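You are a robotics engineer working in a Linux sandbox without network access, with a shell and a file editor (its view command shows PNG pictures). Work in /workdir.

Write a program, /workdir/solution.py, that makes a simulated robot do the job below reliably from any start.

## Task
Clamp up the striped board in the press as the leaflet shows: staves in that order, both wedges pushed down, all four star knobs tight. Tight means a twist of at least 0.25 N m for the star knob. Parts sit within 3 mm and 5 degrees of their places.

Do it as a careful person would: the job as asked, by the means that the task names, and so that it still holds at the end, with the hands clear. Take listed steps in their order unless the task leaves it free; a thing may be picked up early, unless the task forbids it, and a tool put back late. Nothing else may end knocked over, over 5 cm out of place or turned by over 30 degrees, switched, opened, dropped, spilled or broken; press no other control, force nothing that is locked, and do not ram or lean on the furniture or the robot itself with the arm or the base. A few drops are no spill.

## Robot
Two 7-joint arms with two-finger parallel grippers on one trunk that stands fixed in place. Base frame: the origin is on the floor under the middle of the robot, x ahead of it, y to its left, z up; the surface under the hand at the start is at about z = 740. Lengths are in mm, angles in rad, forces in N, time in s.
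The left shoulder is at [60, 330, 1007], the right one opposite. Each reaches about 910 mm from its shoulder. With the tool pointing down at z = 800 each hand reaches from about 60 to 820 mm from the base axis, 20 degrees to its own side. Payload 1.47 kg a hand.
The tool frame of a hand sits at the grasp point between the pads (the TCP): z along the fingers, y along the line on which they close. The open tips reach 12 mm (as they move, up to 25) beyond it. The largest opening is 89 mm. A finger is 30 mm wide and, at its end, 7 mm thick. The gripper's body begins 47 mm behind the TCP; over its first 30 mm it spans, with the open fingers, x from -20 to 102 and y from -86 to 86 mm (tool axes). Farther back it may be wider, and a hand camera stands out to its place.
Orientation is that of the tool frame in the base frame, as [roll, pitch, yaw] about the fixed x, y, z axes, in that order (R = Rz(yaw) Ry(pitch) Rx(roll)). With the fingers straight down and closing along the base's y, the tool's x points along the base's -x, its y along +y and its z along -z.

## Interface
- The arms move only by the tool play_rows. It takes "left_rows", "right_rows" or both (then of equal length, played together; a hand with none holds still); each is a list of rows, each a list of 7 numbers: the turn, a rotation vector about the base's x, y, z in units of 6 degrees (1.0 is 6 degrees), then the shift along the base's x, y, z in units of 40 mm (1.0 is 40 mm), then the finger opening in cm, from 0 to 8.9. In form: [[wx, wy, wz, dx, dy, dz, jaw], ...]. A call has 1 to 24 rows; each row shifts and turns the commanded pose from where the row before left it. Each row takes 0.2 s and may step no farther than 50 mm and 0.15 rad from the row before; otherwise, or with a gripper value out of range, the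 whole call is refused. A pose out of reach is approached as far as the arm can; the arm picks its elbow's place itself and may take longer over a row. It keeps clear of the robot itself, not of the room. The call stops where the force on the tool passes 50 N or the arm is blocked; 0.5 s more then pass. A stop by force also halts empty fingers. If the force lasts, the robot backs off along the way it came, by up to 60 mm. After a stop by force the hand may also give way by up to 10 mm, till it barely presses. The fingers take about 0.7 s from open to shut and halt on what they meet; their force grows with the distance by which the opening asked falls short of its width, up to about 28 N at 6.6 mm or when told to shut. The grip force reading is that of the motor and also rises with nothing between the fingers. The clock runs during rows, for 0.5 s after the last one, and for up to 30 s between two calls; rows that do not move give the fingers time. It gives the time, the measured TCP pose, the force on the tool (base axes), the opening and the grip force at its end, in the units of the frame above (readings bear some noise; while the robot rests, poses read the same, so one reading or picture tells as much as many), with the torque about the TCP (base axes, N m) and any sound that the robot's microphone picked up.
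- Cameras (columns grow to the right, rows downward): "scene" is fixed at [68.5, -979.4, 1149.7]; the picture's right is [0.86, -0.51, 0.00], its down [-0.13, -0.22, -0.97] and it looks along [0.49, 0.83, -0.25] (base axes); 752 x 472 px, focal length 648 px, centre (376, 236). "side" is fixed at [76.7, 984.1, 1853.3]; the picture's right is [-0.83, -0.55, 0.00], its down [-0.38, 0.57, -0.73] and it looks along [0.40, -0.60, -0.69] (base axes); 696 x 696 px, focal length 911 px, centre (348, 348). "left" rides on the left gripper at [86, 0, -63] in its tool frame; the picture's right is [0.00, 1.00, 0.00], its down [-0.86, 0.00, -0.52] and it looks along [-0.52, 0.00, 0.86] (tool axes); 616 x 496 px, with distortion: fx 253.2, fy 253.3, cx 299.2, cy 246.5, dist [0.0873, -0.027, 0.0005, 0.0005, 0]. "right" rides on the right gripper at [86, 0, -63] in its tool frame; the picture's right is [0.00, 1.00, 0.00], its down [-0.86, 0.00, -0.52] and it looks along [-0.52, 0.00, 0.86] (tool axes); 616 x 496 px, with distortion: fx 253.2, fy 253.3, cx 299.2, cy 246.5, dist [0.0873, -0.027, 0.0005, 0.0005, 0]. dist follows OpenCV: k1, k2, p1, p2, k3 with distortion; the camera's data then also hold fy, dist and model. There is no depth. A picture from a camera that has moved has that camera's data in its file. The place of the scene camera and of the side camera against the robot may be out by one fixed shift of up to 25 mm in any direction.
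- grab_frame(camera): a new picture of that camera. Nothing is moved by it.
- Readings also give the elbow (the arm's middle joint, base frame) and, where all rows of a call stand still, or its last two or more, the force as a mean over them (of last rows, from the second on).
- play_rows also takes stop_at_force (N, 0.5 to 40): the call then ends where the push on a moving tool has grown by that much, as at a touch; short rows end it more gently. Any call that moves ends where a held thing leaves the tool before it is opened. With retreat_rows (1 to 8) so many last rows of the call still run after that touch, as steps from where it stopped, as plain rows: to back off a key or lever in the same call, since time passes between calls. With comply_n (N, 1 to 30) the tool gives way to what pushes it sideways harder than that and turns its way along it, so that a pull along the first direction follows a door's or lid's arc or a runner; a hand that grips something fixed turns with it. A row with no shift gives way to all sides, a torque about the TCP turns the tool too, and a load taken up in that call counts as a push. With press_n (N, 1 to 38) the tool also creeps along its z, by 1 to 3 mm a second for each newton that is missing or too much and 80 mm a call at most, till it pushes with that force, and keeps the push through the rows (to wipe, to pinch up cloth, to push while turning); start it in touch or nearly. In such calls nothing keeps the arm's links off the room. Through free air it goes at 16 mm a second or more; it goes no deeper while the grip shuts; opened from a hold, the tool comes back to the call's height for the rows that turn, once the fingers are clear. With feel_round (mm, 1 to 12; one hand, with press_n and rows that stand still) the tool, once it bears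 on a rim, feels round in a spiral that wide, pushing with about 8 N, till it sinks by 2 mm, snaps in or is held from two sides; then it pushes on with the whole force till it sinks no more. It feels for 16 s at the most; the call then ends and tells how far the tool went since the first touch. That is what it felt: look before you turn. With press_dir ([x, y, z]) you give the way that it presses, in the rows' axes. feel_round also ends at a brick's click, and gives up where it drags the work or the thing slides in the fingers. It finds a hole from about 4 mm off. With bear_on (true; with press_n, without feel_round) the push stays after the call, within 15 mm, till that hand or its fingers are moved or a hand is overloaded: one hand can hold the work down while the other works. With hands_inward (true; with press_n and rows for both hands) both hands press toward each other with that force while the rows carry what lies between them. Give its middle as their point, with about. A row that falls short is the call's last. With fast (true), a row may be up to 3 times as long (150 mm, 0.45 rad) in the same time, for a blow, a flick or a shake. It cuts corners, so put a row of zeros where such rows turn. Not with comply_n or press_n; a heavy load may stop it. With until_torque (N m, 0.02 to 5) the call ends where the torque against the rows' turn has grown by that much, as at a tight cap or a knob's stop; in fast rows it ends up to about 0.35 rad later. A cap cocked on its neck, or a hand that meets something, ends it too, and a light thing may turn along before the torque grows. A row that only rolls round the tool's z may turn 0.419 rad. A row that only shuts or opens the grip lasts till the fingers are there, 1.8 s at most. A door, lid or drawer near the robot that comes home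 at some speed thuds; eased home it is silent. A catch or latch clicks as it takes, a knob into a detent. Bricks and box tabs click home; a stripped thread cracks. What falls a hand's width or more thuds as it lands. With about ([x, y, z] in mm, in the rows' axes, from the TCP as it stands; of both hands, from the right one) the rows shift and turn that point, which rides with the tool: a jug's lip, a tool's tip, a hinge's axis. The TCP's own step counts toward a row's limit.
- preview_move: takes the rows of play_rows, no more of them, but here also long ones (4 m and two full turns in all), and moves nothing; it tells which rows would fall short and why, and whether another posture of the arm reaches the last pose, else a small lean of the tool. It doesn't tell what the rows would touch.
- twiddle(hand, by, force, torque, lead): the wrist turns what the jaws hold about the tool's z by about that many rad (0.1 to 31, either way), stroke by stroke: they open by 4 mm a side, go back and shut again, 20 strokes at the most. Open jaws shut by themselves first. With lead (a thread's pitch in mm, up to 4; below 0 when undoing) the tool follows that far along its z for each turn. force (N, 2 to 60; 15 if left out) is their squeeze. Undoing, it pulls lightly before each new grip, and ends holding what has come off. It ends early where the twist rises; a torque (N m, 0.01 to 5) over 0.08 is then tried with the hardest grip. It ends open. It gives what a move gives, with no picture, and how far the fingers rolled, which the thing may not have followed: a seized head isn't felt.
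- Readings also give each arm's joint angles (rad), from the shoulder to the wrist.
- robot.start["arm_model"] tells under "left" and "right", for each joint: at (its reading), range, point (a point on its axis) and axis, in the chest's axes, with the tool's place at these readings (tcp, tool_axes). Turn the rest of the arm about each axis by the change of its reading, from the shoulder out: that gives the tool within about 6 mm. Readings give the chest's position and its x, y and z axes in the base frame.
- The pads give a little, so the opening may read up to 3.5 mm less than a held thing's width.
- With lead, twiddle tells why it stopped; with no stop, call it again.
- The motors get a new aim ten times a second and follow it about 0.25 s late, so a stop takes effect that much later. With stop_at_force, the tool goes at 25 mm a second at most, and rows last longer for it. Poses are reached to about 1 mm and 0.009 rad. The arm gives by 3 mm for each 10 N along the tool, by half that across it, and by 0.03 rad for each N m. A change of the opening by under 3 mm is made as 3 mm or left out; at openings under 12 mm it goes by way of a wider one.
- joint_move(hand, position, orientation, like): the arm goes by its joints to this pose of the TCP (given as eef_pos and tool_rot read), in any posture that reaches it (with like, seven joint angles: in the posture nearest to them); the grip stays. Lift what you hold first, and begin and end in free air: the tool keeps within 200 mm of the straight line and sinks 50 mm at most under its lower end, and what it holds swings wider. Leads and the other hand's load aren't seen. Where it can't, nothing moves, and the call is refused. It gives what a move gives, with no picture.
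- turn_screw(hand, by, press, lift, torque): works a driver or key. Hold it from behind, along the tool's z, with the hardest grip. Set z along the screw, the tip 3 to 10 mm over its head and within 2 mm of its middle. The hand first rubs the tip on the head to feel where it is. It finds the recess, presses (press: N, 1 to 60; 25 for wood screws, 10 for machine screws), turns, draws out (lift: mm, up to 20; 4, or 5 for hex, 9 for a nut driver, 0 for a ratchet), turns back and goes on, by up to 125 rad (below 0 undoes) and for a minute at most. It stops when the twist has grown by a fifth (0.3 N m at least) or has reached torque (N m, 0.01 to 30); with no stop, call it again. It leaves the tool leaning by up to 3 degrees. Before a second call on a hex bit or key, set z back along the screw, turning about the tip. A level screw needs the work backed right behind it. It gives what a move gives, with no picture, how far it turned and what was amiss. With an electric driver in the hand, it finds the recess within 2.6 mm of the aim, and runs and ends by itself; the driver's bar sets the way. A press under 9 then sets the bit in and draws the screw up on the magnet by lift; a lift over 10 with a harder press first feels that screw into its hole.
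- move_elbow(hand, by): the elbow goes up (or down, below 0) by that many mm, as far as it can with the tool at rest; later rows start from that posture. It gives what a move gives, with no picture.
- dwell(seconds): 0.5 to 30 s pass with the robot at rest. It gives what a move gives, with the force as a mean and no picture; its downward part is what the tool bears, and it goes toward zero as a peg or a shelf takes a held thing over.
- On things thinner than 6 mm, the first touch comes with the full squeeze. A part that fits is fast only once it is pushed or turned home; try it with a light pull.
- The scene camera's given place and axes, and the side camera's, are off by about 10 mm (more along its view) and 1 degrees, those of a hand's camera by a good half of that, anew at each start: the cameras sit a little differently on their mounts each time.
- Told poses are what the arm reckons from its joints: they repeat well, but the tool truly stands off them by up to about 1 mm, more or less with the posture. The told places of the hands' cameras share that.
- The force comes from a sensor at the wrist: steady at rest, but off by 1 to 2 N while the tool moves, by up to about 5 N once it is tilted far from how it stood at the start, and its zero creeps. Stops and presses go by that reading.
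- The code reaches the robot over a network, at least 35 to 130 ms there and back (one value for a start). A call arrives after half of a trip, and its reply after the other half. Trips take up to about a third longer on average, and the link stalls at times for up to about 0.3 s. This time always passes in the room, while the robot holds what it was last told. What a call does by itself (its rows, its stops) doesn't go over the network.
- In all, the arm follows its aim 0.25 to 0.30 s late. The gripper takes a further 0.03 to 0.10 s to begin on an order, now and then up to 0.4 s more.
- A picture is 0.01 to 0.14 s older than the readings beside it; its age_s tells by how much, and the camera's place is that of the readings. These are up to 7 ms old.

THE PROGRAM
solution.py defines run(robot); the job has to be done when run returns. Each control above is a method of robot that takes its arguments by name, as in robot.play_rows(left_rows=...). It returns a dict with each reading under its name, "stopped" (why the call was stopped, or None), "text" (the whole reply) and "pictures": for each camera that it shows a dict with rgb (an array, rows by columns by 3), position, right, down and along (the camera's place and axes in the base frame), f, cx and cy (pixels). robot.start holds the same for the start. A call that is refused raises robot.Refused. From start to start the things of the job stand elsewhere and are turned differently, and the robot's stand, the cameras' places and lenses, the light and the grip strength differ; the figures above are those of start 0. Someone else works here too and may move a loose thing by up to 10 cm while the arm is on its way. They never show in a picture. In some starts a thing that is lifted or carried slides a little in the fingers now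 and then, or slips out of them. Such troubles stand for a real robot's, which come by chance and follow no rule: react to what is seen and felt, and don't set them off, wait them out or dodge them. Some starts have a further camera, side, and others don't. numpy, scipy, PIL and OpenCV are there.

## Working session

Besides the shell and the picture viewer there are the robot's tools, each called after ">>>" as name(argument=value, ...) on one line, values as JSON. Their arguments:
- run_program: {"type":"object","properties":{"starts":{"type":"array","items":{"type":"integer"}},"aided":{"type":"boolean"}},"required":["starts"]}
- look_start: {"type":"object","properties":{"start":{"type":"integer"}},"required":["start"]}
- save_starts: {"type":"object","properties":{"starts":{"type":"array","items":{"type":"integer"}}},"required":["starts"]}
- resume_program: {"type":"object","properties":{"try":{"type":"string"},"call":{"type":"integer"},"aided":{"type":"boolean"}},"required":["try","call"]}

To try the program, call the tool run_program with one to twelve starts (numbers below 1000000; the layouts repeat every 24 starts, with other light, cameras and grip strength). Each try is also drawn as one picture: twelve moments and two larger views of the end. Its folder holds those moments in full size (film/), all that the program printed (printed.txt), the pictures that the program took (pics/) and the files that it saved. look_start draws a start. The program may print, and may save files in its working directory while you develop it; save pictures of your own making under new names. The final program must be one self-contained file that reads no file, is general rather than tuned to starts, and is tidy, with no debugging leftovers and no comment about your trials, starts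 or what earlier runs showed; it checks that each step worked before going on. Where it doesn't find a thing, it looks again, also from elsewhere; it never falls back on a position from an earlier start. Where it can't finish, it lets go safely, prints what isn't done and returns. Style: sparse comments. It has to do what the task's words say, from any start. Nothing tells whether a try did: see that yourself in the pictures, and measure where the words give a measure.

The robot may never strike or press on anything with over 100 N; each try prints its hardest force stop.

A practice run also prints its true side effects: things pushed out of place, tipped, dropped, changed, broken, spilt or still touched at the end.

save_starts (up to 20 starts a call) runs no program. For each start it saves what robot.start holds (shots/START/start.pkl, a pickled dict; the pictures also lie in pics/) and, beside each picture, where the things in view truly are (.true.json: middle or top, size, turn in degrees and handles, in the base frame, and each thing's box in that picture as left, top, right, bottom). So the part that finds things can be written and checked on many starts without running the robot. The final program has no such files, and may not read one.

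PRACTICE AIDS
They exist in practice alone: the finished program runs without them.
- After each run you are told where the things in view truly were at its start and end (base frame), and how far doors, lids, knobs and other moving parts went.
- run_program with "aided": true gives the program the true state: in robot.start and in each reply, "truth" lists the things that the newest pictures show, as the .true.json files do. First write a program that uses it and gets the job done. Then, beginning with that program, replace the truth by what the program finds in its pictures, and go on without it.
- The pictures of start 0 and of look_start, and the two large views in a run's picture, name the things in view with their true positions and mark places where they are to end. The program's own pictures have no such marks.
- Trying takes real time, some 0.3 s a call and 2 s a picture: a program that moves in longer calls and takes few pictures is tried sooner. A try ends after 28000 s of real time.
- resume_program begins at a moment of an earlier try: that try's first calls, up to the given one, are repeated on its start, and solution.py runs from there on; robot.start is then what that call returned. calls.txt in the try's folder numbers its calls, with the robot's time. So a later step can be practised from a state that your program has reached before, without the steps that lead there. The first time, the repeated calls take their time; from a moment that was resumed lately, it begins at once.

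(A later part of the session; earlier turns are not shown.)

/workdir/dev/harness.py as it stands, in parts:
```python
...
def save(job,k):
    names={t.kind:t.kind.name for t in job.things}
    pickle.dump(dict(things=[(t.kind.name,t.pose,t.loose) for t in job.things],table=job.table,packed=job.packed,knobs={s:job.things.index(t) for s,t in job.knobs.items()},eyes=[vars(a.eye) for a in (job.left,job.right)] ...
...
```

```bash
cd /workdir; grep -n "^class \|^def \|^# ---" solution.py | sed -n 30,120p; sed -n '/^class Job/,$p' solution.py | head -420
```

```text
288:# ---------------------------------------------------------------- pictures
295:def slopes(layer, blur):
299:class Eye:
306:class View:
400:def hidden(solids, eye, X):
410:def edge_points(shape, view, to_camera, others):
441:def nearest_edges(view, uv, tangent, reach):
459:def fit_edges(shapes, views, to_cameras, sigma, reaches, others=(), seeds=None):
497:def refit(kind, pose, views, others=(), sigma=ON_TABLE, reaches=(8, 6, 4, 3, 2), axes=np.eye(3)):
506:def colour_map(views, name, z, kind=None, known=()):
518:def ground_cells(points):
524:def footprint(kind, pose, grow=0):
529:def height_map(things):
538:def sample(layer, places, border):
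542:def on_grid(layer, X, border):
546:def height_over(ground, X):
550:def stencil(patches, yaw):
564:def matches(layer, patches, yaws, count, least, apart):
585:def fit_press(guesses, views):
597:def close_by(pose):
602:def find_press(views, near=None):
609:def calibrate(views, seen):
628:def find_table(views, press):
638:def find_leaflet(views, press):
647:def colour_match(kind, pose, views, others):
663:def dark_outline(kind, pose, views):
675:def judge(kind, guesses, views, others, ground=None, **options):
690:def judge_on_stud(pose, views, others):
695:def judge_on_table(kind, guesses, views, others):
711:def showing(views, points, count=3):
723:def views_of(kind, pose, views):
728:def likely_places(kind, views, area, others, z, count):
742:def find_parts(kind, views, area, others, count):
763:def likely_poses(kind, views, others, table, near, radius):
807:def knob_poses(views, point, ground):
828:def locate(kind, views, others, table, near, radius):
854:# ---------------------------------------------------------------- arms
859:class Trouble(Exception):
863:def tool_pose(x, y, z, yaw=0.0, tilt=0.0):
868:def yaw_and_swing(T):
876:class Arm:
1038:# ---------------------------------------------------------------- planning
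1040:def clearance(poses, shape, things):
1066:def tool_axes(up, closing, tilt):
1071:def grasp(kind, up, closing, tilt, depth, offset=0.0):
1081:def grip_width(kind, closing):
1085:def square_grasps(kind, pose):
1104:def turning_grasps(kind, pose):
1121:def star_grasps(up):
1136:def rough_grasps(kind, pose):
1152:def strain(arm, tools):
1162:def crowding(tools, opening, things):
1167:class Picks:
1195:def best_put(arm, kind, holds, widths, costs, goals, others):
1217:class Plan:
1227:def cheapest(plans):
1231:def spacing(a, b):
1237:def fingertip(point, yaw, tilt):
1243:def slides(thing, others, table):
1252:def prospect(arms, thing, others, table=None):
1266:def drags(arms, thing, others, table):
1298:# ---------------------------------------------------------------- the job
1300:class Job:
2039:def run(robot):
class Job:
    def __init__(self, robot):
        self.readings, self.troubles = dict(robot.start), (Trouble, robot.Refused)
        self.left, self.right = self.arms = [Arm(robot, side, self.readings) for side in ("left", "right")]
        self.things, self.press, self.table = [], None, None
        self.lost = []  # things that are no longer where they were last known
        self.active, self.held, self.hold, self.width, self.origin = None, None, None, 0.0, None
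        self.knobs = {}
        self.packed = 0.0  # width of the staves that lie against the fence

    def others(self, *things):
        return [thing for thing in self.things if thing not in things and thing is not self.held]

    def spare(self, kind):
        return [thing for thing in self.things if thing.kind is kind and thing.loose]

    def missing(self, kind):
        return STOCK.get(kind, 1) - sum(thing.kind is kind for thing in self.things)

    def lose(self, thing):
        self.things.remove(thing)
        self.lost.append(thing)

    def on_press(self, thing):
        return (footprint(thing.kind, thing.pose) & footprint(PRESS, self.press.pose)).sum() > 20

    def free_studs(self):
        places = [self.in_press(x, y, THREAD_TOP) for x, y in product(STUD_X, BAR_Y)]
        return [place for place in places if all(thing.kind is not KNOB or difference(thing.pose, place)[0] > 20 for thing in self.others())]

    # ------------------------------------------------------------ moving

    def use(self, arm):
        if self.active not in (None, arm):
            self.park(self.active)
        self.active = arm

    def park(self, arm):
        self.cross(arm, tool_pose(410, arm.shoulder[1] + 280 * arm.sign, TABLE + 260, 0.6 * arm.sign), None if self.held else 89)

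    def travel(self, arm, goal, opening=None):
        self.cross(arm, goal, opening)
        if difference(arm.pose, goal)[0] > 5:
            self.move(arm, goal)
        if np.greater(difference(arm.pose, goal), (8, 0.06)).any():
            self.park(arm)
            raise arm.mishap(goal, "the hand fell short")

    def cross(self, arm, goal, opening):
        """Goes up, across and down to the goal, as low as is clear."""
        if arm.tangled():
            arm.untangle()
            self.check_hold(arm)
        start, others = arm.target, self.others()
        hands = [hand_shape(gap) for gap in {arm.gap, arm.gap if opening is None else opening}]
        lowest = max(start[2, 3], goal[2, 3])
        for z, draw_in in [(z, d) for z in np.arange(lowest, max(lowest, TABLE + 300) + 1, 14) for d in (0, 0.15, 0.3)]:
            a, b = (arm.within_reach(raised(T, z - T[2, 3])) for T in (start, goal))
            inner = [frame(T[:3, :3], T[:3, 3] + draw_in * (arm.shoulder - T[:3, 3]) * (1, 1, 0)) for T in (a, b)]
            via = [a, *inner, b] if draw_in else [a, b]
            path = np.array([arm.pose_at(q) for q in arm.steps(arm.coordinates(a), via[1:], 15, 0.1)])
            room = min(clearance(path, hand, others).min() for hand in hands)
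            if self.held:
                room = min(room, clearance(path @ inv(self.hold), self.held.kind.shape, others).min())
            if room > 12:
                break
        else:
            raise Trouble("no clear way for the hand")
        if z - start[2, 3] > 5 and start[2, 3] < TABLE + 130:
            self.move(arm, via.pop(0), stride=30)
        arm.lift_elbow()
        self.move(arm, *via, goal, opening=opening)

    def move(self, arm, *poses, **options):
        stopped = arm.go(*poses, **options)
        self.check_hold(arm)
        if stopped:
            raise Trouble(f"the hand was stopped: {stopped}")

    def check_hold(self, arm):
        if self.held:
            self.held.pose = arm.pose @ inv(self.hold)
            if arm.gap < self.width - 5:
                thing, self.held = self.held, None
                self.lose(thing)
                raise Trouble(f"the {thing.kind.name} slipped out")

    # ------------------------------------------------------------ looking

    def look_from(self, arm, x, y, height, yaw=0, tilt=30):
        self.use(arm)
        self.travel(arm, arm.within_reach(tool_pose(x, y, TABLE + height, rad(yaw), rad(tilt))), 89)
        return arm.look()

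    def overview(self, arm):
        stands = [(400, 420, 15), (720, 440, 30), (590, 130, 30)] if arm is self.left else [(400, -350, 15), (720, -330, 30), (450, 0, 20)]
        return [self.look_from(arm, x, y, 250, 0, tilt) for x, y, tilt in stands]

    def sight_press(self, arm):
        """Looks over the table and calibrates the arm's camera on the press. Returns the views and the press's pose."""
        views, near = self.overview(arm), self.press and self.press.pose
        press = find_press(views, near)
        for x, y in ((620, 250), (620, -150), (480, 100)):
            if press is None:
                views.append(self.look_from(arm, x, y, 270))
                press = find_press(views, near)
        if press is None:
            self.arms.reverse()  # the other camera may see it better
            raise Trouble("the press was not found")
        x, y, _ = apply(press, (-120, 0, 0))
        views += [self.look_from(arm, x, y + 15 * (arm.sign - 1), 160, yaw, 15) for yaw in (-80, 80)]
        seen = {view: pose for view in views[2:] if (pose := fit_press(close_by(press), [view])) is not None}
        press, support = calibrate(list(seen), list(seen.values())) if len(seen) > 1 else (None, 0)
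        if support < 0.7:
            arm.eye = Eye()
            raise Trouble("the press was not seen well enough")
        self.press = Thing(PRESS, press)
        return views, press

    def survey(self):
        """Finds the press and the parts, and makes both arms agree on where the press is."""
        sightings = [self.sight_press(arm) for arm in self.arms]
        pose, views = mean_on_table([press for _, press in sightings]), []
        for arm, (own, press) in zip(self.arms, sightings):
            bias = apply(pose, (-90, 0, 0)) - apply(press, (-90, 0, 0))
            arm.bias, arm.aim[:3] = arm.bias + bias, arm.aim[:3] + bias
            for view in own:
                view.tool = frame(p=bias) @ view.tool
                view.refresh()
            views += own
        self.press = Thing(PRESS, pose)
        self.things, self.table = [self.press], find_table(views, pose)
        leaflet = find_leaflet(views, pose)
        if leaflet is not None:
            self.things.append(Thing(LEAFLET, leaflet))
        self.find_missing(views)

    def open_area(self, without=None):
        """The part of the grid where the table is free."""
        area = self.table.copy()
        for thing in self.others(without):
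            area &= ~footprint(thing.kind, thing.pose)
        return area

    def find_missing(self, views):
        for kind in (HOLDER, *STOCK):
            if self.missing(kind):
                self.things += find_parts(kind, views, self.open_area(), self.others(), self.missing(kind))

    def update(self, view, near):
        """Measures the loose things near a point anew, and looks for those that are no longer where they were."""
        gone = []
        for thing in self.others():
            if thing.loose and norm((thing.at - near)[:2]) < 90 + thing.kind.half[0] and showing([view], thing.at):
                merit, pose = judge_on_table(thing.kind, [thing.pose], [view], self.others(thing))
                if merit > thing.kind.sure:
                    thing.pose = pose
                else:
                    gone.append(thing)
        for thing in gone:
            self.lose(thing)
        self.find_missing([view])

    def look_round(self, kind, near):
        """Looks from three sides for a thing that may lie any way about a pose."""
        point = near[:3, 3]
        arm = min(self.arms,
                  key=lambda arm: np.interp(norm((point - arm.shoulder)[:2]), (160, 360, 560, 1560), (600, 0, 0, 1000)) - 120 * (arm is self.active))
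        bearing = heading(point - arm.shoulder)
        x, y, _ = apply(flat(*arm.shoulder, bearing), (max(norm((point - arm.shoulder)[:2]) - 40, 340), 0, 0))
        yaws = sorted((-70, 0, 70), reverse=bool(arm.twist(arm.target) > 0))
        views = [self.look_from(arm, x, y, 170, np.degrees(bearing) + yaw, 15) for yaw in yaws]
        finds = [locate(kind, views, self.others(), self.table, near, 200)]
        if kind is KNOB:
            finds += [judge_on_stud(place, views, self.others()) for place in self.free_studs() if showing(views, place[:3, 3])]
        merit, pose = max(finds, key=lambda find: find[0])
        if merit > max(kind.sure, 0.55):
            self.things.append(Thing(kind, pose))
        self.find_missing(views)

    def recover(self):
        """Looks for the lost things where they were last known."""
        while self.lost:
            thing = self.lost[-1]
            if thing.kind in STOCK and self.missing(thing.kind):
                self.look_round(thing.kind, thing.pose)
            self.lost.pop()

    def search(self, kind):
        """Looks over the whole table until a spare thing of the kind is known."""
        views = []
        for arm in sorted(self.arms, key=lambda arm: arm is not self.active):
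            views += self.overview(arm)
            self.find_missing(views)
            if self.spare(kind):
                return
        points = [np.array((x, y, TABLE)) for x in (420, 760) for y in (-380, -80, 220, 520)]
        hints = [locate(kind, showing(views, p), self.others(), self.table, frame(p=p), 190) for p in points if showing(views, p)]
        for merit, pose in sorted(hints, key=lambda hint: -hint[0])[:3]:
            if merit > 0.3 and not self.spare(kind):
                self.look_round(kind, pose)
        if not self.spare(kind):
            raise Trouble(f"no {kind.name} was found")

    # ------------------------------------------------------------ choosing

    def spots(self, thing, rest=None):
        """Free places on the table to set a thing down, upright unless a rest is given; the handiest first."""
        kind, spots = thing.kind, []
        rest = kind.rests[0] if rest is None else rest
        room = cv2.distanceTransform(self.open_area(thing).astype(np.uint8), cv2.DIST_L2, 5) * CELL
        half, tilted = abs(rest[:3, :3]) @ kind.half, rest[2, 2] < 0.9
        along = np.linspace(-1, 1, 9)[:, None] * (half - min(half[:2])) * (1, 1, 0)
        yaws = rad(np.arange(0, 360, 15) if tilted else np.arange(0, 1 if kind is KNOB else 180 if kind.long else 360, 30))
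        for x, y, yaw in product(range(340, 700, 30), range(-420, 540, 30), yaws):
            i, j, _ = ((apply(flat(x, y, 0, yaw), along) - (GRID_X[0, 0], GRID_Y[0, 0], 0)) / CELL).astype(int).T
            margin = room[i, j].min() - min(half[:2])
            if margin > 20:
                cost = np.hypot(x - 450, y - self.press.at[1] / 2) / 100 + max(55 - margin, 0) / 8
                spots.append((flat(x, y, 0, yaw) @ rest, cost + abs(wrap(yaw)) * (kind is WEDGE and not tilted)))
        return sorted(spots, key=lambda spot: spot[1])

    def direct(self, thing, goals, others):
        plans = [Picks(arm, thing, others).plan(goals) for arm in self.arms]
        for plan in filter(None, plans):
            plan.cost += 0.8 * (plan.arm is not self.active)
        return cheapest(plans)

    def by_way_of_table(self, thing, spots, goals=None, rough=False):
        """A plan that sets the thing down on a spot, from where it can be taken straight to one of the goals."""
        others, plans = self.others(thing), []
        picks = [p for p in (Picks(arm, thing, others, rough) for arm in self.arms) if len(p.costs)]
        for spot in spots if picks else ():
            plan = cheapest(p.plan([spot]) for p in picks)
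            onward = plan and (self.direct(Thing(thing.kind, spot[0]), goals, others) if goals else plan)
            if onward:
                plan.cost, plan.final = plan.cost + onward.cost + 6, False
                plans.append(plan)
                if len(plans) == 5:
                    break
        return cheapest(plans)

    def choose(self, things, goals):
        plans = [plan for plan in (self.direct(thing, goals, self.others(thing)) for thing in things) if plan]
        if min([plan.cost for plan in plans], default=np.inf) > 9.5:
            plans += filter(None, (self.by_way_of_table(thing, self.spots(thing)[:80], goals) for thing in things))
        return min(plans, key=lambda plan: plan.cost - plan.thing.at[0] / 120, default=None)

    def righting(self, thing):
        """A plan that sets a toppled thing down a quarter turn nearer to upright."""
        if thing.toppled == 1:
            return self.by_way_of_table(thing, self.spots(thing))
        return self.by_way_of_table(thing, self.spots(thing, thing.kind.rests[1]), self.spots(thing)[:100])

    def spots_as_it_lies(self, thing):
        return self.spots(thing, thing.kind.on_table(flat(0, 0, 0, -heading(thing.pose[:3, 0]))[:3, :3] @ thing.pose[:3, :3]))[:300]

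    def lifting_out(self, thing):
        """A plan that takes a thing however it can be taken, and sets it down as it is on a free spot."""
        spots = self.spots_as_it_lies(thing)
        to_be_righted = thing.toppled == 1 and self.by_way_of_table(thing, spots[:60], self.spots(thing)[:100], rough=True)
        return to_be_righted or self.by_way_of_table(thing, spots, rough=True)

    # ------------------------------------------------------------ handling

    def stand_off(self, arm, tool):
        """Where the camera has a good look at what the tool is about to touch."""
        return arm.within_reach(raised(tool, 62) @ flat(0, 0, -35))

    def aside(self, arm, wedge, tool):
        """Only from one side does it show which way a wedge faces."""
        across = wedge.pose[:3, 1] * (1, 1, 0)
        return self.stand_off(arm, frame(p=110 * across * np.sign((arm.shoulder - wedge.at) @ across)) @ tool)

    def still_there(self, arm, thing, tool):
        """Has a close look before the tool goes to a thing. Returns how far it lies off, or None if it was moved."""
        self.use(arm)
        before, stands = thing.pose, [self.stand_off(arm, tool)]
        if thing.kind is WEDGE and not thing.toppled:
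            stands.insert(0, self.aside(arm, thing, tool))
        for stand in stands:
            self.travel(arm, stand, 89)
            self.update(arm.look(), thing.at)
            shift, turn = difference(before, thing.pose)
            if thing not in self.things or shift > 8 or (turn > 0.3 and thing.kind is not KNOB):
                return None
        return frame(p=thing.at - before[:3, 3]) if thing.kind is KNOB else thing.pose @ inv(before)

    def take(self, kind, goals):
        """Picks up a thing of the kind so that it can be set on one of the goals. Returns the arm."""
        if self.held:  # an attempt went wrong, so the hold is not to be trusted
            thing = self.held
            self.put_aside()
            self.lose(thing)
        for n in range(14):
            self.recover()
            if not self.spare(kind):
                self.search(kind)
            astray = [thing for thing in self.things if thing.loose and thing.kind in STOCK and (thing.toppled or self.on_press(thing))]
            things = astray[:1] or self.spare(kind)
            if n and astray and things[0].kind is kind and not things[0].toppled:
                raise Trouble(f"the {kind.name} still lies on the press")  # it may turn out to lie in its place
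            plan = self.righting(things[0]) if things[0].toppled else things[0].kind is kind and self.choose(things, goals)
            if astray or kind is WEDGE:
                plan = plan or cheapest(map(self.lifting_out, things))
            if not plan:
                self.make_room(things)
            elif self.pick(plan):
                if plan.final:
                    return plan.arm
                self.set_down(plan.arm, plan.goals)
                if plan.rough or (plan.thing.toppled and plan.thing.kind is KNOB):
                    self.lose(plan.thing)
        raise Trouble(f"no {kind.name} could be picked up")

    def descend(self, arm, tool, height=30):
        """Brings empty fingers down to a pose, feeling their way."""
        arm.approach(tool, height)
        if arm.go(tool, stride=5, stop_at_force=6):
            arm.rise(60)
            raise arm.mishap(tool, "the fingers met something on their way down")

    def pick(self, plan):
        """Returns whether the thing was taken; it is not if a close look calls for a new plan."""
        arm, thing, tool = plan.arm, plan.thing, plan.tool
        offset = self.still_there(arm, thing, tool)
        if offset is None:
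            return False
        tool = offset @ tool
        if clearance([tool], hand_shape(plan.opening), self.others(thing))[0] < 0.8 or arm.stretch(tool) > arm.STRETCH + 3:
            return False
        arm.go(arm.within_reach(raised(tool, 50)), opening=plan.opening)
        try:
            self.descend(arm, tool, 34)
            arm.grip(0)
            least, most = plan.width + np.array((-plan.width + 9, 8) if plan.rough else (-4 - 8 * (thing.kind is WEDGE), 2.5))
            if not least < arm.gap < most:
                arm.grip(max(plan.opening, arm.gap + 6))
                arm.rise(60)
                raise arm.mishap(tool, f"the fingers did not close on the {thing.kind.name}")
        except Trouble:
            self.lose(thing)
            raise
        slip = inv(tool) @ arm.pose
        slip = nudge((slip[0, 3], 0, slip[2, 3], 0, 100 * logv(slip[:3, :3])[1], 0))
        self.held, self.hold, self.width, self.origin = thing, inv(thing.pose) @ tool @ slip, arm.gap, thing.pose
        self.move(arm, arm.within_reach(raised(arm.target, 30)), stride=10)
        return True

    def room_plans(self, things):
        """For things that cannot be picked up as they lie: the best drag, or else a plan to move a neighbour."""
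        ways = [way for thing in things for way in drags(self.arms, thing, self.others(thing), self.table)]
        way = min(ways, key=lambda way: way[0], default=None)
        if way is None or way[0] > 30:
            apart = {other: min(spacing(thing, other) for thing in things) for other in self.others(*things) if other.loose}
            for other in sorted(apart, key=apart.get):
                if apart[other] < (60 if other.kind is KNOB else 120) and other.kind is not HOLDER and not other.toppled:
                    plan = self.direct(other, self.spots(other)[:40], self.others(other))
                    if plan:
                        return None, plan
        return way, None

    def make_room(self, things):
        way, plan = self.room_plans(things)
        if way:
            self.drag(*way[1:])
        elif not plan:
            self.lose(things[0])
            raise Trouble(f"the {things[0].kind.name} cannot be reached")
        elif self.pick(plan):
            self.set_down(plan.arm, plan.goals)

    def drag(self, arm, thing, start, opening, shift):
        """Shut fingers press on the thing's top; open ones go down behind it."""
        offset = self.still_there(arm, thing, start)
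        if offset is not None:
            start = offset @ start
            arm.go(arm.within_reach(raised(start, 50)), opening=opening)
            arm.settle(raised(start, 30 if opening else 18))
            if arm.go(raised(start, 0 if opening else -9), stride=2.5, stop_at_force=4) and not opening:
                arm.go(raised(arm.target, -3))
            arm.touch(shift * (1 + opening / 10 / norm(shift)), 12, 5)
            thing.pose = frame(p=(arm.pose - start)[:3, 3] * (1, 1, 0) - shift * opening / 10 / norm(shift)) @ thing.pose
            arm.rise(50)

    def measure_hold(self, view):
        """Sees how the held thing sits in the fingers."""
        kind, axes = self.held.kind, view.tool[:3, :3]
        pose = view.tool @ inv(self.hold)
        guesses = [pose @ flat(0, 0, 0, yaw) for yaw in rad(np.array((0, 15, 30, 45)))] if kind is KNOB else [pose]
        level = pose[:3, :3] if kind is KNOB else flat(0, 0, 0, heading(axes[:, 1]) - pi / 2)[:3, :3]
        steady = judge(kind, guesses, [view], [], sigma=(2, 2, 0, 0, 0, 20) if kind is KNOB else (2, 0.5, 0, 0, 0, 0.5),
                       axes=level, reaches=(7, 5, 3, 2))
        slid = judge(kind, guesses, [view], [], sigma=(4, 0.5, 4, 0.5, 8, 0.5), axes=axes, reaches=(14, 10, 7, 5, 3, 2))
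        merit, fitted = slid if slid[0] > steady[0] + (0.17 if kind in (WEDGE, KNOB) else 0.03) else steady
        if merit > 0.4:
            self.held.pose, self.hold = fitted, inv(fitted) @ view.tool

    def way_to_put(self, goals):
        return best_put(self.active, self.held.kind, self.hold[None], np.array([self.width]), np.zeros(1), goals, self.others())

    def line_up(self, arm, goals, height):
        """Holds the thing a little above a goal and measures it against the press. Returns its pose at the goal."""
        for _ in range(4):
            best = self.way_to_put(goals)
            if best is None:
                raise Trouble(f"the {self.held.kind.name} cannot be set in its place as it is held")
            goal = best[2]
            hover = arm.within_reach(raised(goal @ self.hold, height))
            self.travel(arm, hover)
            view = arm.look()
            before = self.hold
            self.measure_hold(view)
            press, support, amount = refit(PRESS, self.press.pose, [view], self.others(self.press) + [self.held],
                                           sigma=(1, 1, 0, 0, 0, 0.4), reaches=(6, 4, 3, 2))
            if self.held.kind is KNOB:
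                goal = goal @ flat(0, 0, 0, heading((before @ inv(self.hold))[:3, 0]))
            shift, turn = difference(raised(goal @ self.hold, height), hover)
            if shift < 8 and turn < 0.06:
                near = norm((goal[:3, 3] - apply(press, (-90, 0, 0)))[:2]) < 160
```

```bash
cd /workdir; sed -n '1719,$p' solution.py
```

```text
                near = norm((goal[:3, 3] - apply(press, (-90, 0, 0)))[:2]) < 160
                return press @ inv(self.press.pose) @ goal if near and support > 0.4 and amount > 30 else goal
        raise Trouble(f"the {self.held.kind.name} keeps sliding in the fingers")

    def lower(self, arm, pose, start, force, stride=2.0):
        """Lowers the held thing from a height above the pose onto it. Returns how far above it it stopped."""
        tool = pose @ self.hold
        arm.approach(tool, start)
        self.check_hold(arm)
        arm.go(tool, stride=stride, stop_at_force=force)
        self.check_hold(arm)
        return arm.pose[2, 3] - tool[2, 3]

    def release(self, arm, pose, play=5, height=35):
        arm.grip(self.width + play)
        self.held.pose, self.held = pose, None
        arm.rise(height)

    def set_down(self, arm, spots):
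        """Sets the held thing on a spot or, if none suits its hold, back where it was."""
        spots = spots + [(self.origin, 50)]
        pose = self.line_up(arm, [(raised(pose, rise), cost + rise) for pose, cost in spots for rise in (0, 3, 8)], 60)
        pose[2, 3] = min((spot for spot, _ in spots), key=lambda spot: difference(spot, pose)[0])[2, 3]
        self.move(arm, raised(pose @ self.hold, 30))
        self.lower(arm, raised(pose, -2), 26, 3, stride=2.5)
        self.release(arm, pose, 18, 50)

    def put_aside(self):
        spots = self.spots(self.held)[:80]
        self.set_down(self.active, spots if self.way_to_put(spots) else self.spots_as_it_lies(self.held))

    # ------------------------------------------------------------ steps

    def in_press(self, x, y, z, yaw=0.0):
        return self.press.pose @ flat(x, y, z, yaw)

    def off_place(self, thing, place):
        """How a thing lies against its place: shifts along the press's axes, and the turn."""
        return (thing.at - place[:3, 3]) @ self.press.pose[:3, :3], thing.kind.apart(thing.pose, place)[1]

    def found_at(self, kind, place, low, high, turn):
        """A spare thing that already lies about a place, within bounds along the press's axes, or None."""
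        if not self.held:
            self.recover()
            for thing in self.spare(kind):
                shift, angle = self.off_place(thing, place)
                if (low < shift).all() and (shift < high).all() and angle < turn:
                    return thing

    def in_place(self, kind, place, low, high, turn):
        """Whether a spare thing already lies in a place; it then counts as set."""
        thing = self.found_at(kind, place, low, high, turn)
        if thing:
            thing.pose, thing.loose = place, False
        return bool(thing)

    def confirm(self, thing, place, most=3.5, wrong=()):
        """Looks whether a thing sits in its place, and not in one of the wrong poses."""
        view, others = self.active.look(), self.others(thing)
        there, _ = judge(thing.kind, [place], [view], others, sigma=(0.3, 0.3, 0, 0, 0, 0.2), reaches=(4, 3, 2))
        merit, thing.pose = judge(thing.kind, [place, *wrong], [view], others, sigma=(3, 3, 3, 3, 3, 3))
        shift, turn = self.off_place(thing, place)
        shift[2] = max(shift[2], 0)  # nothing can lie below its place
        if there < max(merit - 0.08, 0.5) and (merit < 0.45 or norm(shift) > most or turn > 0.08):
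            self.lose(thing)
            raise Trouble(f"the {thing.kind.name} is not in its place")
        thing.pose, thing.loose = place, False

    def lay_stave(self, kind):
        width = 2 * kind.half[1]
        place = self.in_press(-self.packed - width / 2, 0, BED + 11, pi / 2)
        if not self.in_place(kind, place, (-2, -3, -3), (3, 3, 3), 0.04):
            short = max(125 - self.packed - width, 19)  # from this far off it still lies between the rails
            stave = self.found_at(kind, place, (-short, -7, -3.5), (4, 7, 3.5), 0.2) or self.bring_stave(kind, place)
            self.push_home(stave, place)
            self.confirm(stave, place)
        self.packed += width

    def bring_stave(self, kind, place):
        """Sets a stave on the bed, far enough short of its place to leave room for the fingers."""
        gaps = [gap for gap in (11, 13, 18, 28, 40, 55, 70, 85) if self.packed + gap + 2 * kind.half[1] < 159.5]
        goals = [(frame(p=-gap * self.press.pose[:3, 0]) @ place, gap / 40) for gap in gaps]
        arm = self.take(kind, goals)
        stave, pose = self.held, self.line_up(arm, goals, 36)
        for side in (0, 1.8, -1.8, 3.6, -3.6):
            if self.lower(arm, pose @ flat(side, 0, 0), 26 if side == 0 else 16, 3) < 6:
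                self.release(arm, pose, 3.5)
                return stave
        arm.rise(25)
        raise Trouble("the stave came down on something")

    def push_home(self, stave, place):
        """Pushes a stave along the bed until it lies against the fence or the stave before it."""
        half, others = stave.kind.half[1], self.others(stave)
        x0, x1 = (apply(inv(self.press.pose), T[:3, 3])[0] - half - 45 * abs(T[:3, 0] @ self.press.pose[:3, 0]) for T in (stave.pose, place))
        choices = []
        for arm in self.arms:
            for opening, opening_cost in ((60, 0), (0, 1.5)):
                for tilt in TILTS[:7]:
                    tip = finger_reach(opening)
                    front, low = tip * np.sin(tilt) + 15 * np.cos(tilt), tip * np.cos(tilt) + 15 * np.sin(tilt)
                    start, end = (self.press.pose @ tool_pose(x - front, 0, BED + 3.5 + low, 0, tilt) for x in (x0 - 5, x1))
                    cost = strain(arm, end) + crowding([start], opening, others)[0] + 6 * tilt + opening_cost + 4 * (arm is not self.active)
                    choices.append((cost, arm, opening, start, end))
        cost, arm, opening, start, end = min(choices, key=lambda choice: choice[0])
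        if not np.isfinite(cost):
            raise Trouble("the stave cannot be pushed home")
        self.use(arm)
        self.travel(arm, raised(start, 34), opening)
        self.descend(arm, start)
        ahead, across, _ = self.press.pose[:3, :3].T
        if not arm.go(frame(p=-4 * ahead) @ end, stride=5, stop_at_force=8):
            arm.touch(9 * ahead, 7)
        aside = (stave.at - place[:3, 3]) @ across
        if (end - arm.pose)[:3, 3] @ ahead > 3 and abs(aside) > 1:  # caught on a rail's end: rub it towards the middle
            arm.go(frame(p=-7 * np.sign(aside) * across) @ arm.target, stride=0.6, pause=8, press_n=7, press_dir=ahead.tolist())
            arm.sync()
            arm.go(frame(p=-7 * ahead) @ arm.target)
            arm.sync()
            arm.touch(9 * ahead, 7)
        arm.go(frame(p=-4 * ahead) @ arm.pose)
        arm.rise(60)

    def set_wedge(self, slot):
        place = self.in_press(-self.packed - 16, slot, BED + 25)
        if self.in_place(WEDGE, place, (-4, -3, -3), (3, 3, 10), 0.1):
            return
        arm = self.take(WEDGE, [(place, 0)])
        wedge, (ahead, across, up) = self.held, self.press.pose[:3, :3].T
        pose = self.line_up(arm, [(place, 0)], 36)
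        # Between the slots there is room to feel for the last stave with the wedge's foot.
        self.move(arm, pose @ flat(-9, -slot, 36) @ self.hold)
        if arm.touch(-22 * up, 4, 4) or not arm.touch(20 * ahead, 4):
            arm.rise(25)
            raise Trouble("the wedge did not find the last stave")
        pose = pose @ flat((arm.pose @ inv(self.hold) - pose)[:3, 3] @ ahead, 0, 0)
        self.move(arm, pose @ flat(-3, -slot, 32) @ self.hold, pose @ flat(-2, 0, 30) @ self.hold, stride=15)
        for side in (0, 1.2, -1.2, 2.4, -2.4):
            if self.lower(arm, pose @ flat(-1.5, side, 12), 15, 4, stride=1.5) < 3.5:
                break
            arm.rise(6)
        else:
            raise Trouble("the wedge did not go into its slot")
        arm.go(pose @ flat(0, side, -2) @ self.hold, stride=1.5, stop_at_force=8)
        self.release(arm, place, 12, 55)
        self.travel(arm, self.aside(arm, wedge, place @ tool_pose(0, 0, 28)), 89)
        backwards = place @ flat(5, 0, 1, pi) @ turned(0, 0.2, 0)
        self.confirm(wedge, place, 6, [backwards])

    def press_down(self, wedge):
        choices = []
        for arm in self.arms:
            for tilt in TILTS[:5]:
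                tool = wedge.pose @ fingertip((3 * (tilt == 0), 0, 25), 0, tilt)
                choices.append((strain(arm, tool) + 30 * tilt + 2 * (arm is not self.active), arm, tool))
        _, arm, tool = min(choices, key=lambda choice: choice[0])
        self.use(arm)
        self.travel(arm, raised(tool, 25), 0)
        arm.settle(raised(tool, 22))
        arm.go(raised(tool, -6), stride=2.5, stop_at_force=3)
        zero = arm.read("contact_force")[2]
        pressed = arm.go(raised(tool, -24), stride=1.1, stop_at_force=30) or arm.read("contact_force")[2] - zero > 18
        height = arm.pose[2, 3] - tool[2, 3]
        arm.sync()
        arm.rise(30)
        if not pressed or height > 5:
            raise Trouble("the wedge is not down")

    def press_wedges(self, rounds):
        for wedge in [thing for thing in self.things if thing.kind is WEDGE] * rounds:
            self.press_down(wedge)

    def lay_bar(self, y):
        place = self.in_press(BAR_X, y, BED + 33)
        if self.in_place(BAR, place, (-3, -3, -3), (3, 3, 3), 0.09):
            return
        arm = self.take(BAR, [(place, 0)])
        bar, pose = self.held, self.line_up(arm, [(place, 0)], 50)
        for dx, dy in AROUND:
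            if self.lower(arm, frame(p=(dx, dy, 0)) @ pose, 43, 4) < 7:
                break
            arm.go(raised(pose @ self.hold, 45), stride=5)
        else:
            raise Trouble("the bar did not go over the studs")
        self.release(arm, place, 12, 60)
        self.confirm(bar, place)

    def start_knob(self, stud):
        place = self.in_press(*stud, THREAD_TOP)
        knob = self.found_at(KNOB, place, (-2.5, -2.5, -10), (2.5, 2.5, 3), 0.2)
        if not knob:
            goals = [(self.in_press(*stud, STUD_TOP + 11), 0)]
            arm = self.take(KNOB, goals)
            knob, pose = self.held, self.line_up(arm, goals, 14)
            for dx, dy in AROUND:
                if self.lower(arm, frame(p=(dx, dy, -10)) @ pose, 15, 4, stride=1.2) < 6:
                    break
            else:
                raise Trouble("the knob did not go onto its stud")
            self.release(arm, place, 12, 45)
            self.knob_height(knob)
        knob.pose = self.in_press(*stud, np.clip(knob.at[2] - TABLE, THREAD_SEAT, THREAD_TOP))
        knob.loose, self.knobs[stud] = False, knob

    def knob_height(self, knob):
        """Looks how high a knob sits on its stud."""
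        view = self.active.look()
        merit, pose = judge_on_stud(knob.pose, [view], self.others(knob))
        if merit < 0.4:
            self.lose(knob)
            raise Trouble("the knob is not on its stud")
        return pose[2, 3] - TABLE

    def arc(self, knob):
        """The longest clockwise stroke round a knob: the arm, its first tool pose and the angle."""
        yaws, best = rad(np.arange(175, -176, -5)), (-np.inf,)
        for arm in self.arms:
            base = flat(*knob.at, arm.bearing(knob.pose))
            for tilt in TILTS[:8]:
                hold = grasp(KNOB, np.array([0, 0, 1.0]), np.array([0, -1.0, 0]), tilt, 14 + 6 * np.sin(tilt))
                tools = np.array([base @ flat(0, 0, 0, yaw) @ hold for yaw in yaws])
                ok = arm.reaches(tools) & (clearance(tools, hand_shape(46), self.others(knob)) > 1.5)
                for a, b in np.flatnonzero(np.diff(np.r_[0, ok, 0])).reshape(-1, 2):
                    worth = np.log(b - a) - 1.5 * tilt + 0.2 * (arm is self.active)
                    best = max(best, (worth, arm, tools[a], yaws[a] - yaws[b - 1]), key=lambda choice: choice[0])
        if best[0] < 1:
            raise Trouble("there is no room to turn the knob")
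        return best[1:]

    def stroke(self, arm, knob, span, torque):
        """Grips a knob and turns it by the span, or until it takes the torque. Returns the angle and the torque."""
        zero, start, yaw = arm.read("wrist_torque")[2], arm.target, arm.aim[3]
        arm.grip(0)
        if not 30 < arm.gap < 42:
            arm.grip(50)
            raise Trouble("the fingers did not close on the knob")
        angles = np.linspace(0, span, int(span / 0.27) + 2)[1:]
        path = [raised(swung(start, knob.at, -angle), -PITCH * angle / 2 / pi) for angle in angles]
        free = knob.at[2] - TABLE - PITCH * span / 2 / pi > THREAD_SEAT + 0.5
        stopped = arm.go(*path, turn=0.3 if free else 0.1, fast=bool(free), until_torque=0.6 * torque + 0.1 * free)
        twist = arm.read("wrist_torque")[2] - zero
        for _ in range(20 if stopped else 0):
            if twist > torque or yaw - arm.aim[3] > span:
                break
            arm.go(swung(arm.target, knob.at, -0.035))
            twist = arm.read("wrist_torque")[2] - zero
        angle = yaw - arm.aim[3]
        arm.grip(50)
        return angle, twist

    def screw(self, stud, torque, height=THREAD_SEAT - 4):
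        """Turns a knob clockwise until it takes the torque or is down to the height."""
        if self.knobs[stud] not in self.things:
            self.start_knob(stud)
        knob = self.knobs[stud]
        arm, tool, span = self.arc(knob)
        self.use(arm)
        self.travel(arm, raised(tool, 40), 50)
        self.descend(arm, tool)
        while True:
            left = (knob.at[2] - TABLE - height) / PITCH * 2 * pi
            angle, twist = self.stroke(arm, knob, min(span, max(left, 0.3)), torque)
            tool, knob.pose = (raised(T, -PITCH * angle / 2 / pi) for T in (tool, knob.pose))
            if twist > torque or left - angle < 0.3:
                break
            arm.go(*[swung(tool, knob.at, -a) for a in np.linspace(angle, 0, int(angle / 0.38) + 2)[1:]], turn=0.42, fast=True)
            arm.sync()
            arm.go(tool)
        arm.rise(45)
        if twist < torque or knob.at[2] - TABLE > THREAD_SEAT + 1.5:  # else it took the torque where its thread ends
            seen = self.knob_height(knob)
            if seen > THREAD_TOP - 2 or (twist < torque and height < THREAD_SEAT):
                knob.pose[2, 3] = TABLE + np.clip(seen - 1, THREAD_SEAT, THREAD_TOP)
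                raise Trouble("the knob did not go down its thread")
        knob.pose[2, 3] = TABLE + max(height, THREAD_SEAT)

    def steps(self):
        yield "find the press and the parts", self.survey
        for n, name in enumerate(ORDER):
            yield f"lay stave {n + 1} ({name})", partial(self.lay_stave, STAVES[name])
        for slot in SLOTS:
            yield "set a wedge", partial(self.set_wedge, slot)
        yield "push the wedges down", partial(self.press_wedges, 2)
        for y in BAR_Y:
            yield "lay a bar", partial(self.lay_bar, y)
        for y in BAR_Y:
            # One knob alone would lever the bar up, so both come down before either is tightened.
            back, front = ((x, y) for x in STUD_X)
            yield "put on a front knob", partial(self.start_knob, front)
            yield "run it down", partial(self.screw, front, SNUG, THREAD_SEAT + 1.1)
            yield "put on a back knob", partial(self.start_knob, back)
            yield "run it down", partial(self.screw, back, SNUG)
            yield "tighten the front knob", partial(self.screw, front, TIGHT)
            yield "tighten the back knob", partial(self.screw, back, TIGHT)
            yield "push the wedges down again", partial(self.press_wedges, 1)  # clamping works them up a little
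        yield "clear the hands", lambda: self.park(self.active)

    def let_go(self):
        """Sets down whatever is held and takes the hand away."""
        arm = self.active
        if self.held:
            with suppress(*self.troubles):
                self.put_aside()
        with suppress(*self.troubles):
            if self.held:
                arm.touch((0, 0, TABLE - self.held.at[2]), 3, 5)
                self.release(arm, self.held.pose, 12, 60)
            if arm:
                self.park(arm)

    def attempt(self, name, step):
        for _ in range(16):
            try:
                step()
                return True
            except self.troubles as trouble:
                print(f"{name}: {trouble}")
        return False


def run(robot):
    job = Job(robot)
    steps = list(job.steps())
    for n, (name, step) in enumerate(steps):
        if not job.attempt(name, step):
            job.let_go()
            print("Not done:", "; ".join(name for name, _ in steps[n:]))
            return
    print("The board is clamped up.")
```

```bash
cd /workdir; ls tmp | grep -i leaf; ls runs/054_start408/pics | head -20
```

```text
000_left.json
000_left.png
000_right.json
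000_right.png
000_scene.json
000_scene.png
000_side.json
000_side.png
006_left.json
006_left.png
010_left.json
010_left.png
013_left.json
013_left.png
017_left.json
017_left.png
021_left.json
021_left.png
028_right.json
028_right.png
```

```bash
cd /workdir; python - <<'EOF'
from PIL import Image
import glob
fs=['runs/054_start408/pics/010_left.png','runs/054_start408/pics/013_left.png']
ims=[Image.open(f).convert('RGB') for f in fs]
W=sum(i.width for i in ims); o=Image.new('RGB',(W,ims[0].height)); x=0
for i in ims: o.paste(i,(x,0)); x+=i.width
o.save('tmp/lf.png')
EOF
ls tmp | head -100; ls dev
```

```text
010_start16.png
010_start5.png
a.jpg
a.png
a.txt
a1.png
a2.png
a3.png
b.png
b.txt
b1.png
b2.png
b3.png
bed.jpg
c1.txt
c2.txt
cal.jpg
d_plan_e29.py
h_a.txt
h_b.txt
l.txt
last_dev_wrapper.py
left.png
lf.png
loc_a.txt
loc_b.txt
m.png
m2.png
plan.txt
plan_a.txt
plan_b.txt
plan_c.txt
plan_d.txt
plans0.png
plans1.png
r.txt
scene0.png
scene1.png
scene2.png
scene3.png
side.png
solution_v1.py
solution_v2.py
solution_v3.py
solution_v4.py
solution_v5.py
solution_v6.py
src_bak1
src_bak10
src_bak11
src_bak2
src_bak3
src_bak4
src_bak5
src_bak6
src_bak7
src_bak8
src_bak9
sv_a0.txt
sv_a1.txt
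sv_b0.txt
sv_b1.txt
sv_c0.txt
sv_c1.txt
wedge.txt
wedge2.txt
z.png
__pycache__
arm0.py
cols.pkl
e1.py
e10.py
e11.py
e12.py
e13.py
e14.py
e15.py
e16.py
e17.py
e18.py
e19.py
e2.py
e20.py
e21.py
e22.py
e23.py
e24.py
e25.py
e26.py
e27.py
e28.py
e3.py
e30.py
e31.py
e32.py
e33.py
e34.py
e35.py
e36.py
e37.py
e38.py
e39.py
e4.py
e5.py
e6.py
e7.py
e8.py
e9.py
ed.py
geo0.py
harness.py
load.py
m_col.py
m_fing.py
m_knob.py
m_parts.py
m_parts2.py
m_press.py
main_dev.py
mont.py
off.py
plans.py
press_fit.pkl
probe_tight.py
probe_w.py
replay.py
res336.py
res_jam.py
res_stuck.py
show.py
t_13.py
t_136.py
t_137.py
t_159.py
t_336.py
t_336b.py
t_337.py
t_362.py
t_379.py
t_58.py
t_bed.py
t_cal.py
t_cal2.py
t_cal3.py
t_cal4.py
t_det.py
t_exp.py
t_fing.py
t_found.py
t_glare.py
t_hold.py
t_j.py
t_k.py
t_k173.py
t_kb.py
t_kc.py
t_kf.py
t_kh.py
t_kh2.py
t_kl.py
t_knob.py
t_leaf.py
t_leaf2.py
t_loc.py
t_loc2.py
t_loc3.py
t_plan.py
t_right.py
t_stud.py
t_survey.py
t_sv.py
t_sv2.py
t_tab.py
t_tilt.py
t_tone.py
t_up.py
t_up2.py
t_up3.py
t_up4.py
t_upd.py
t_w.py
t_wedge.py
t_wedge2.py
t_wz.py
```

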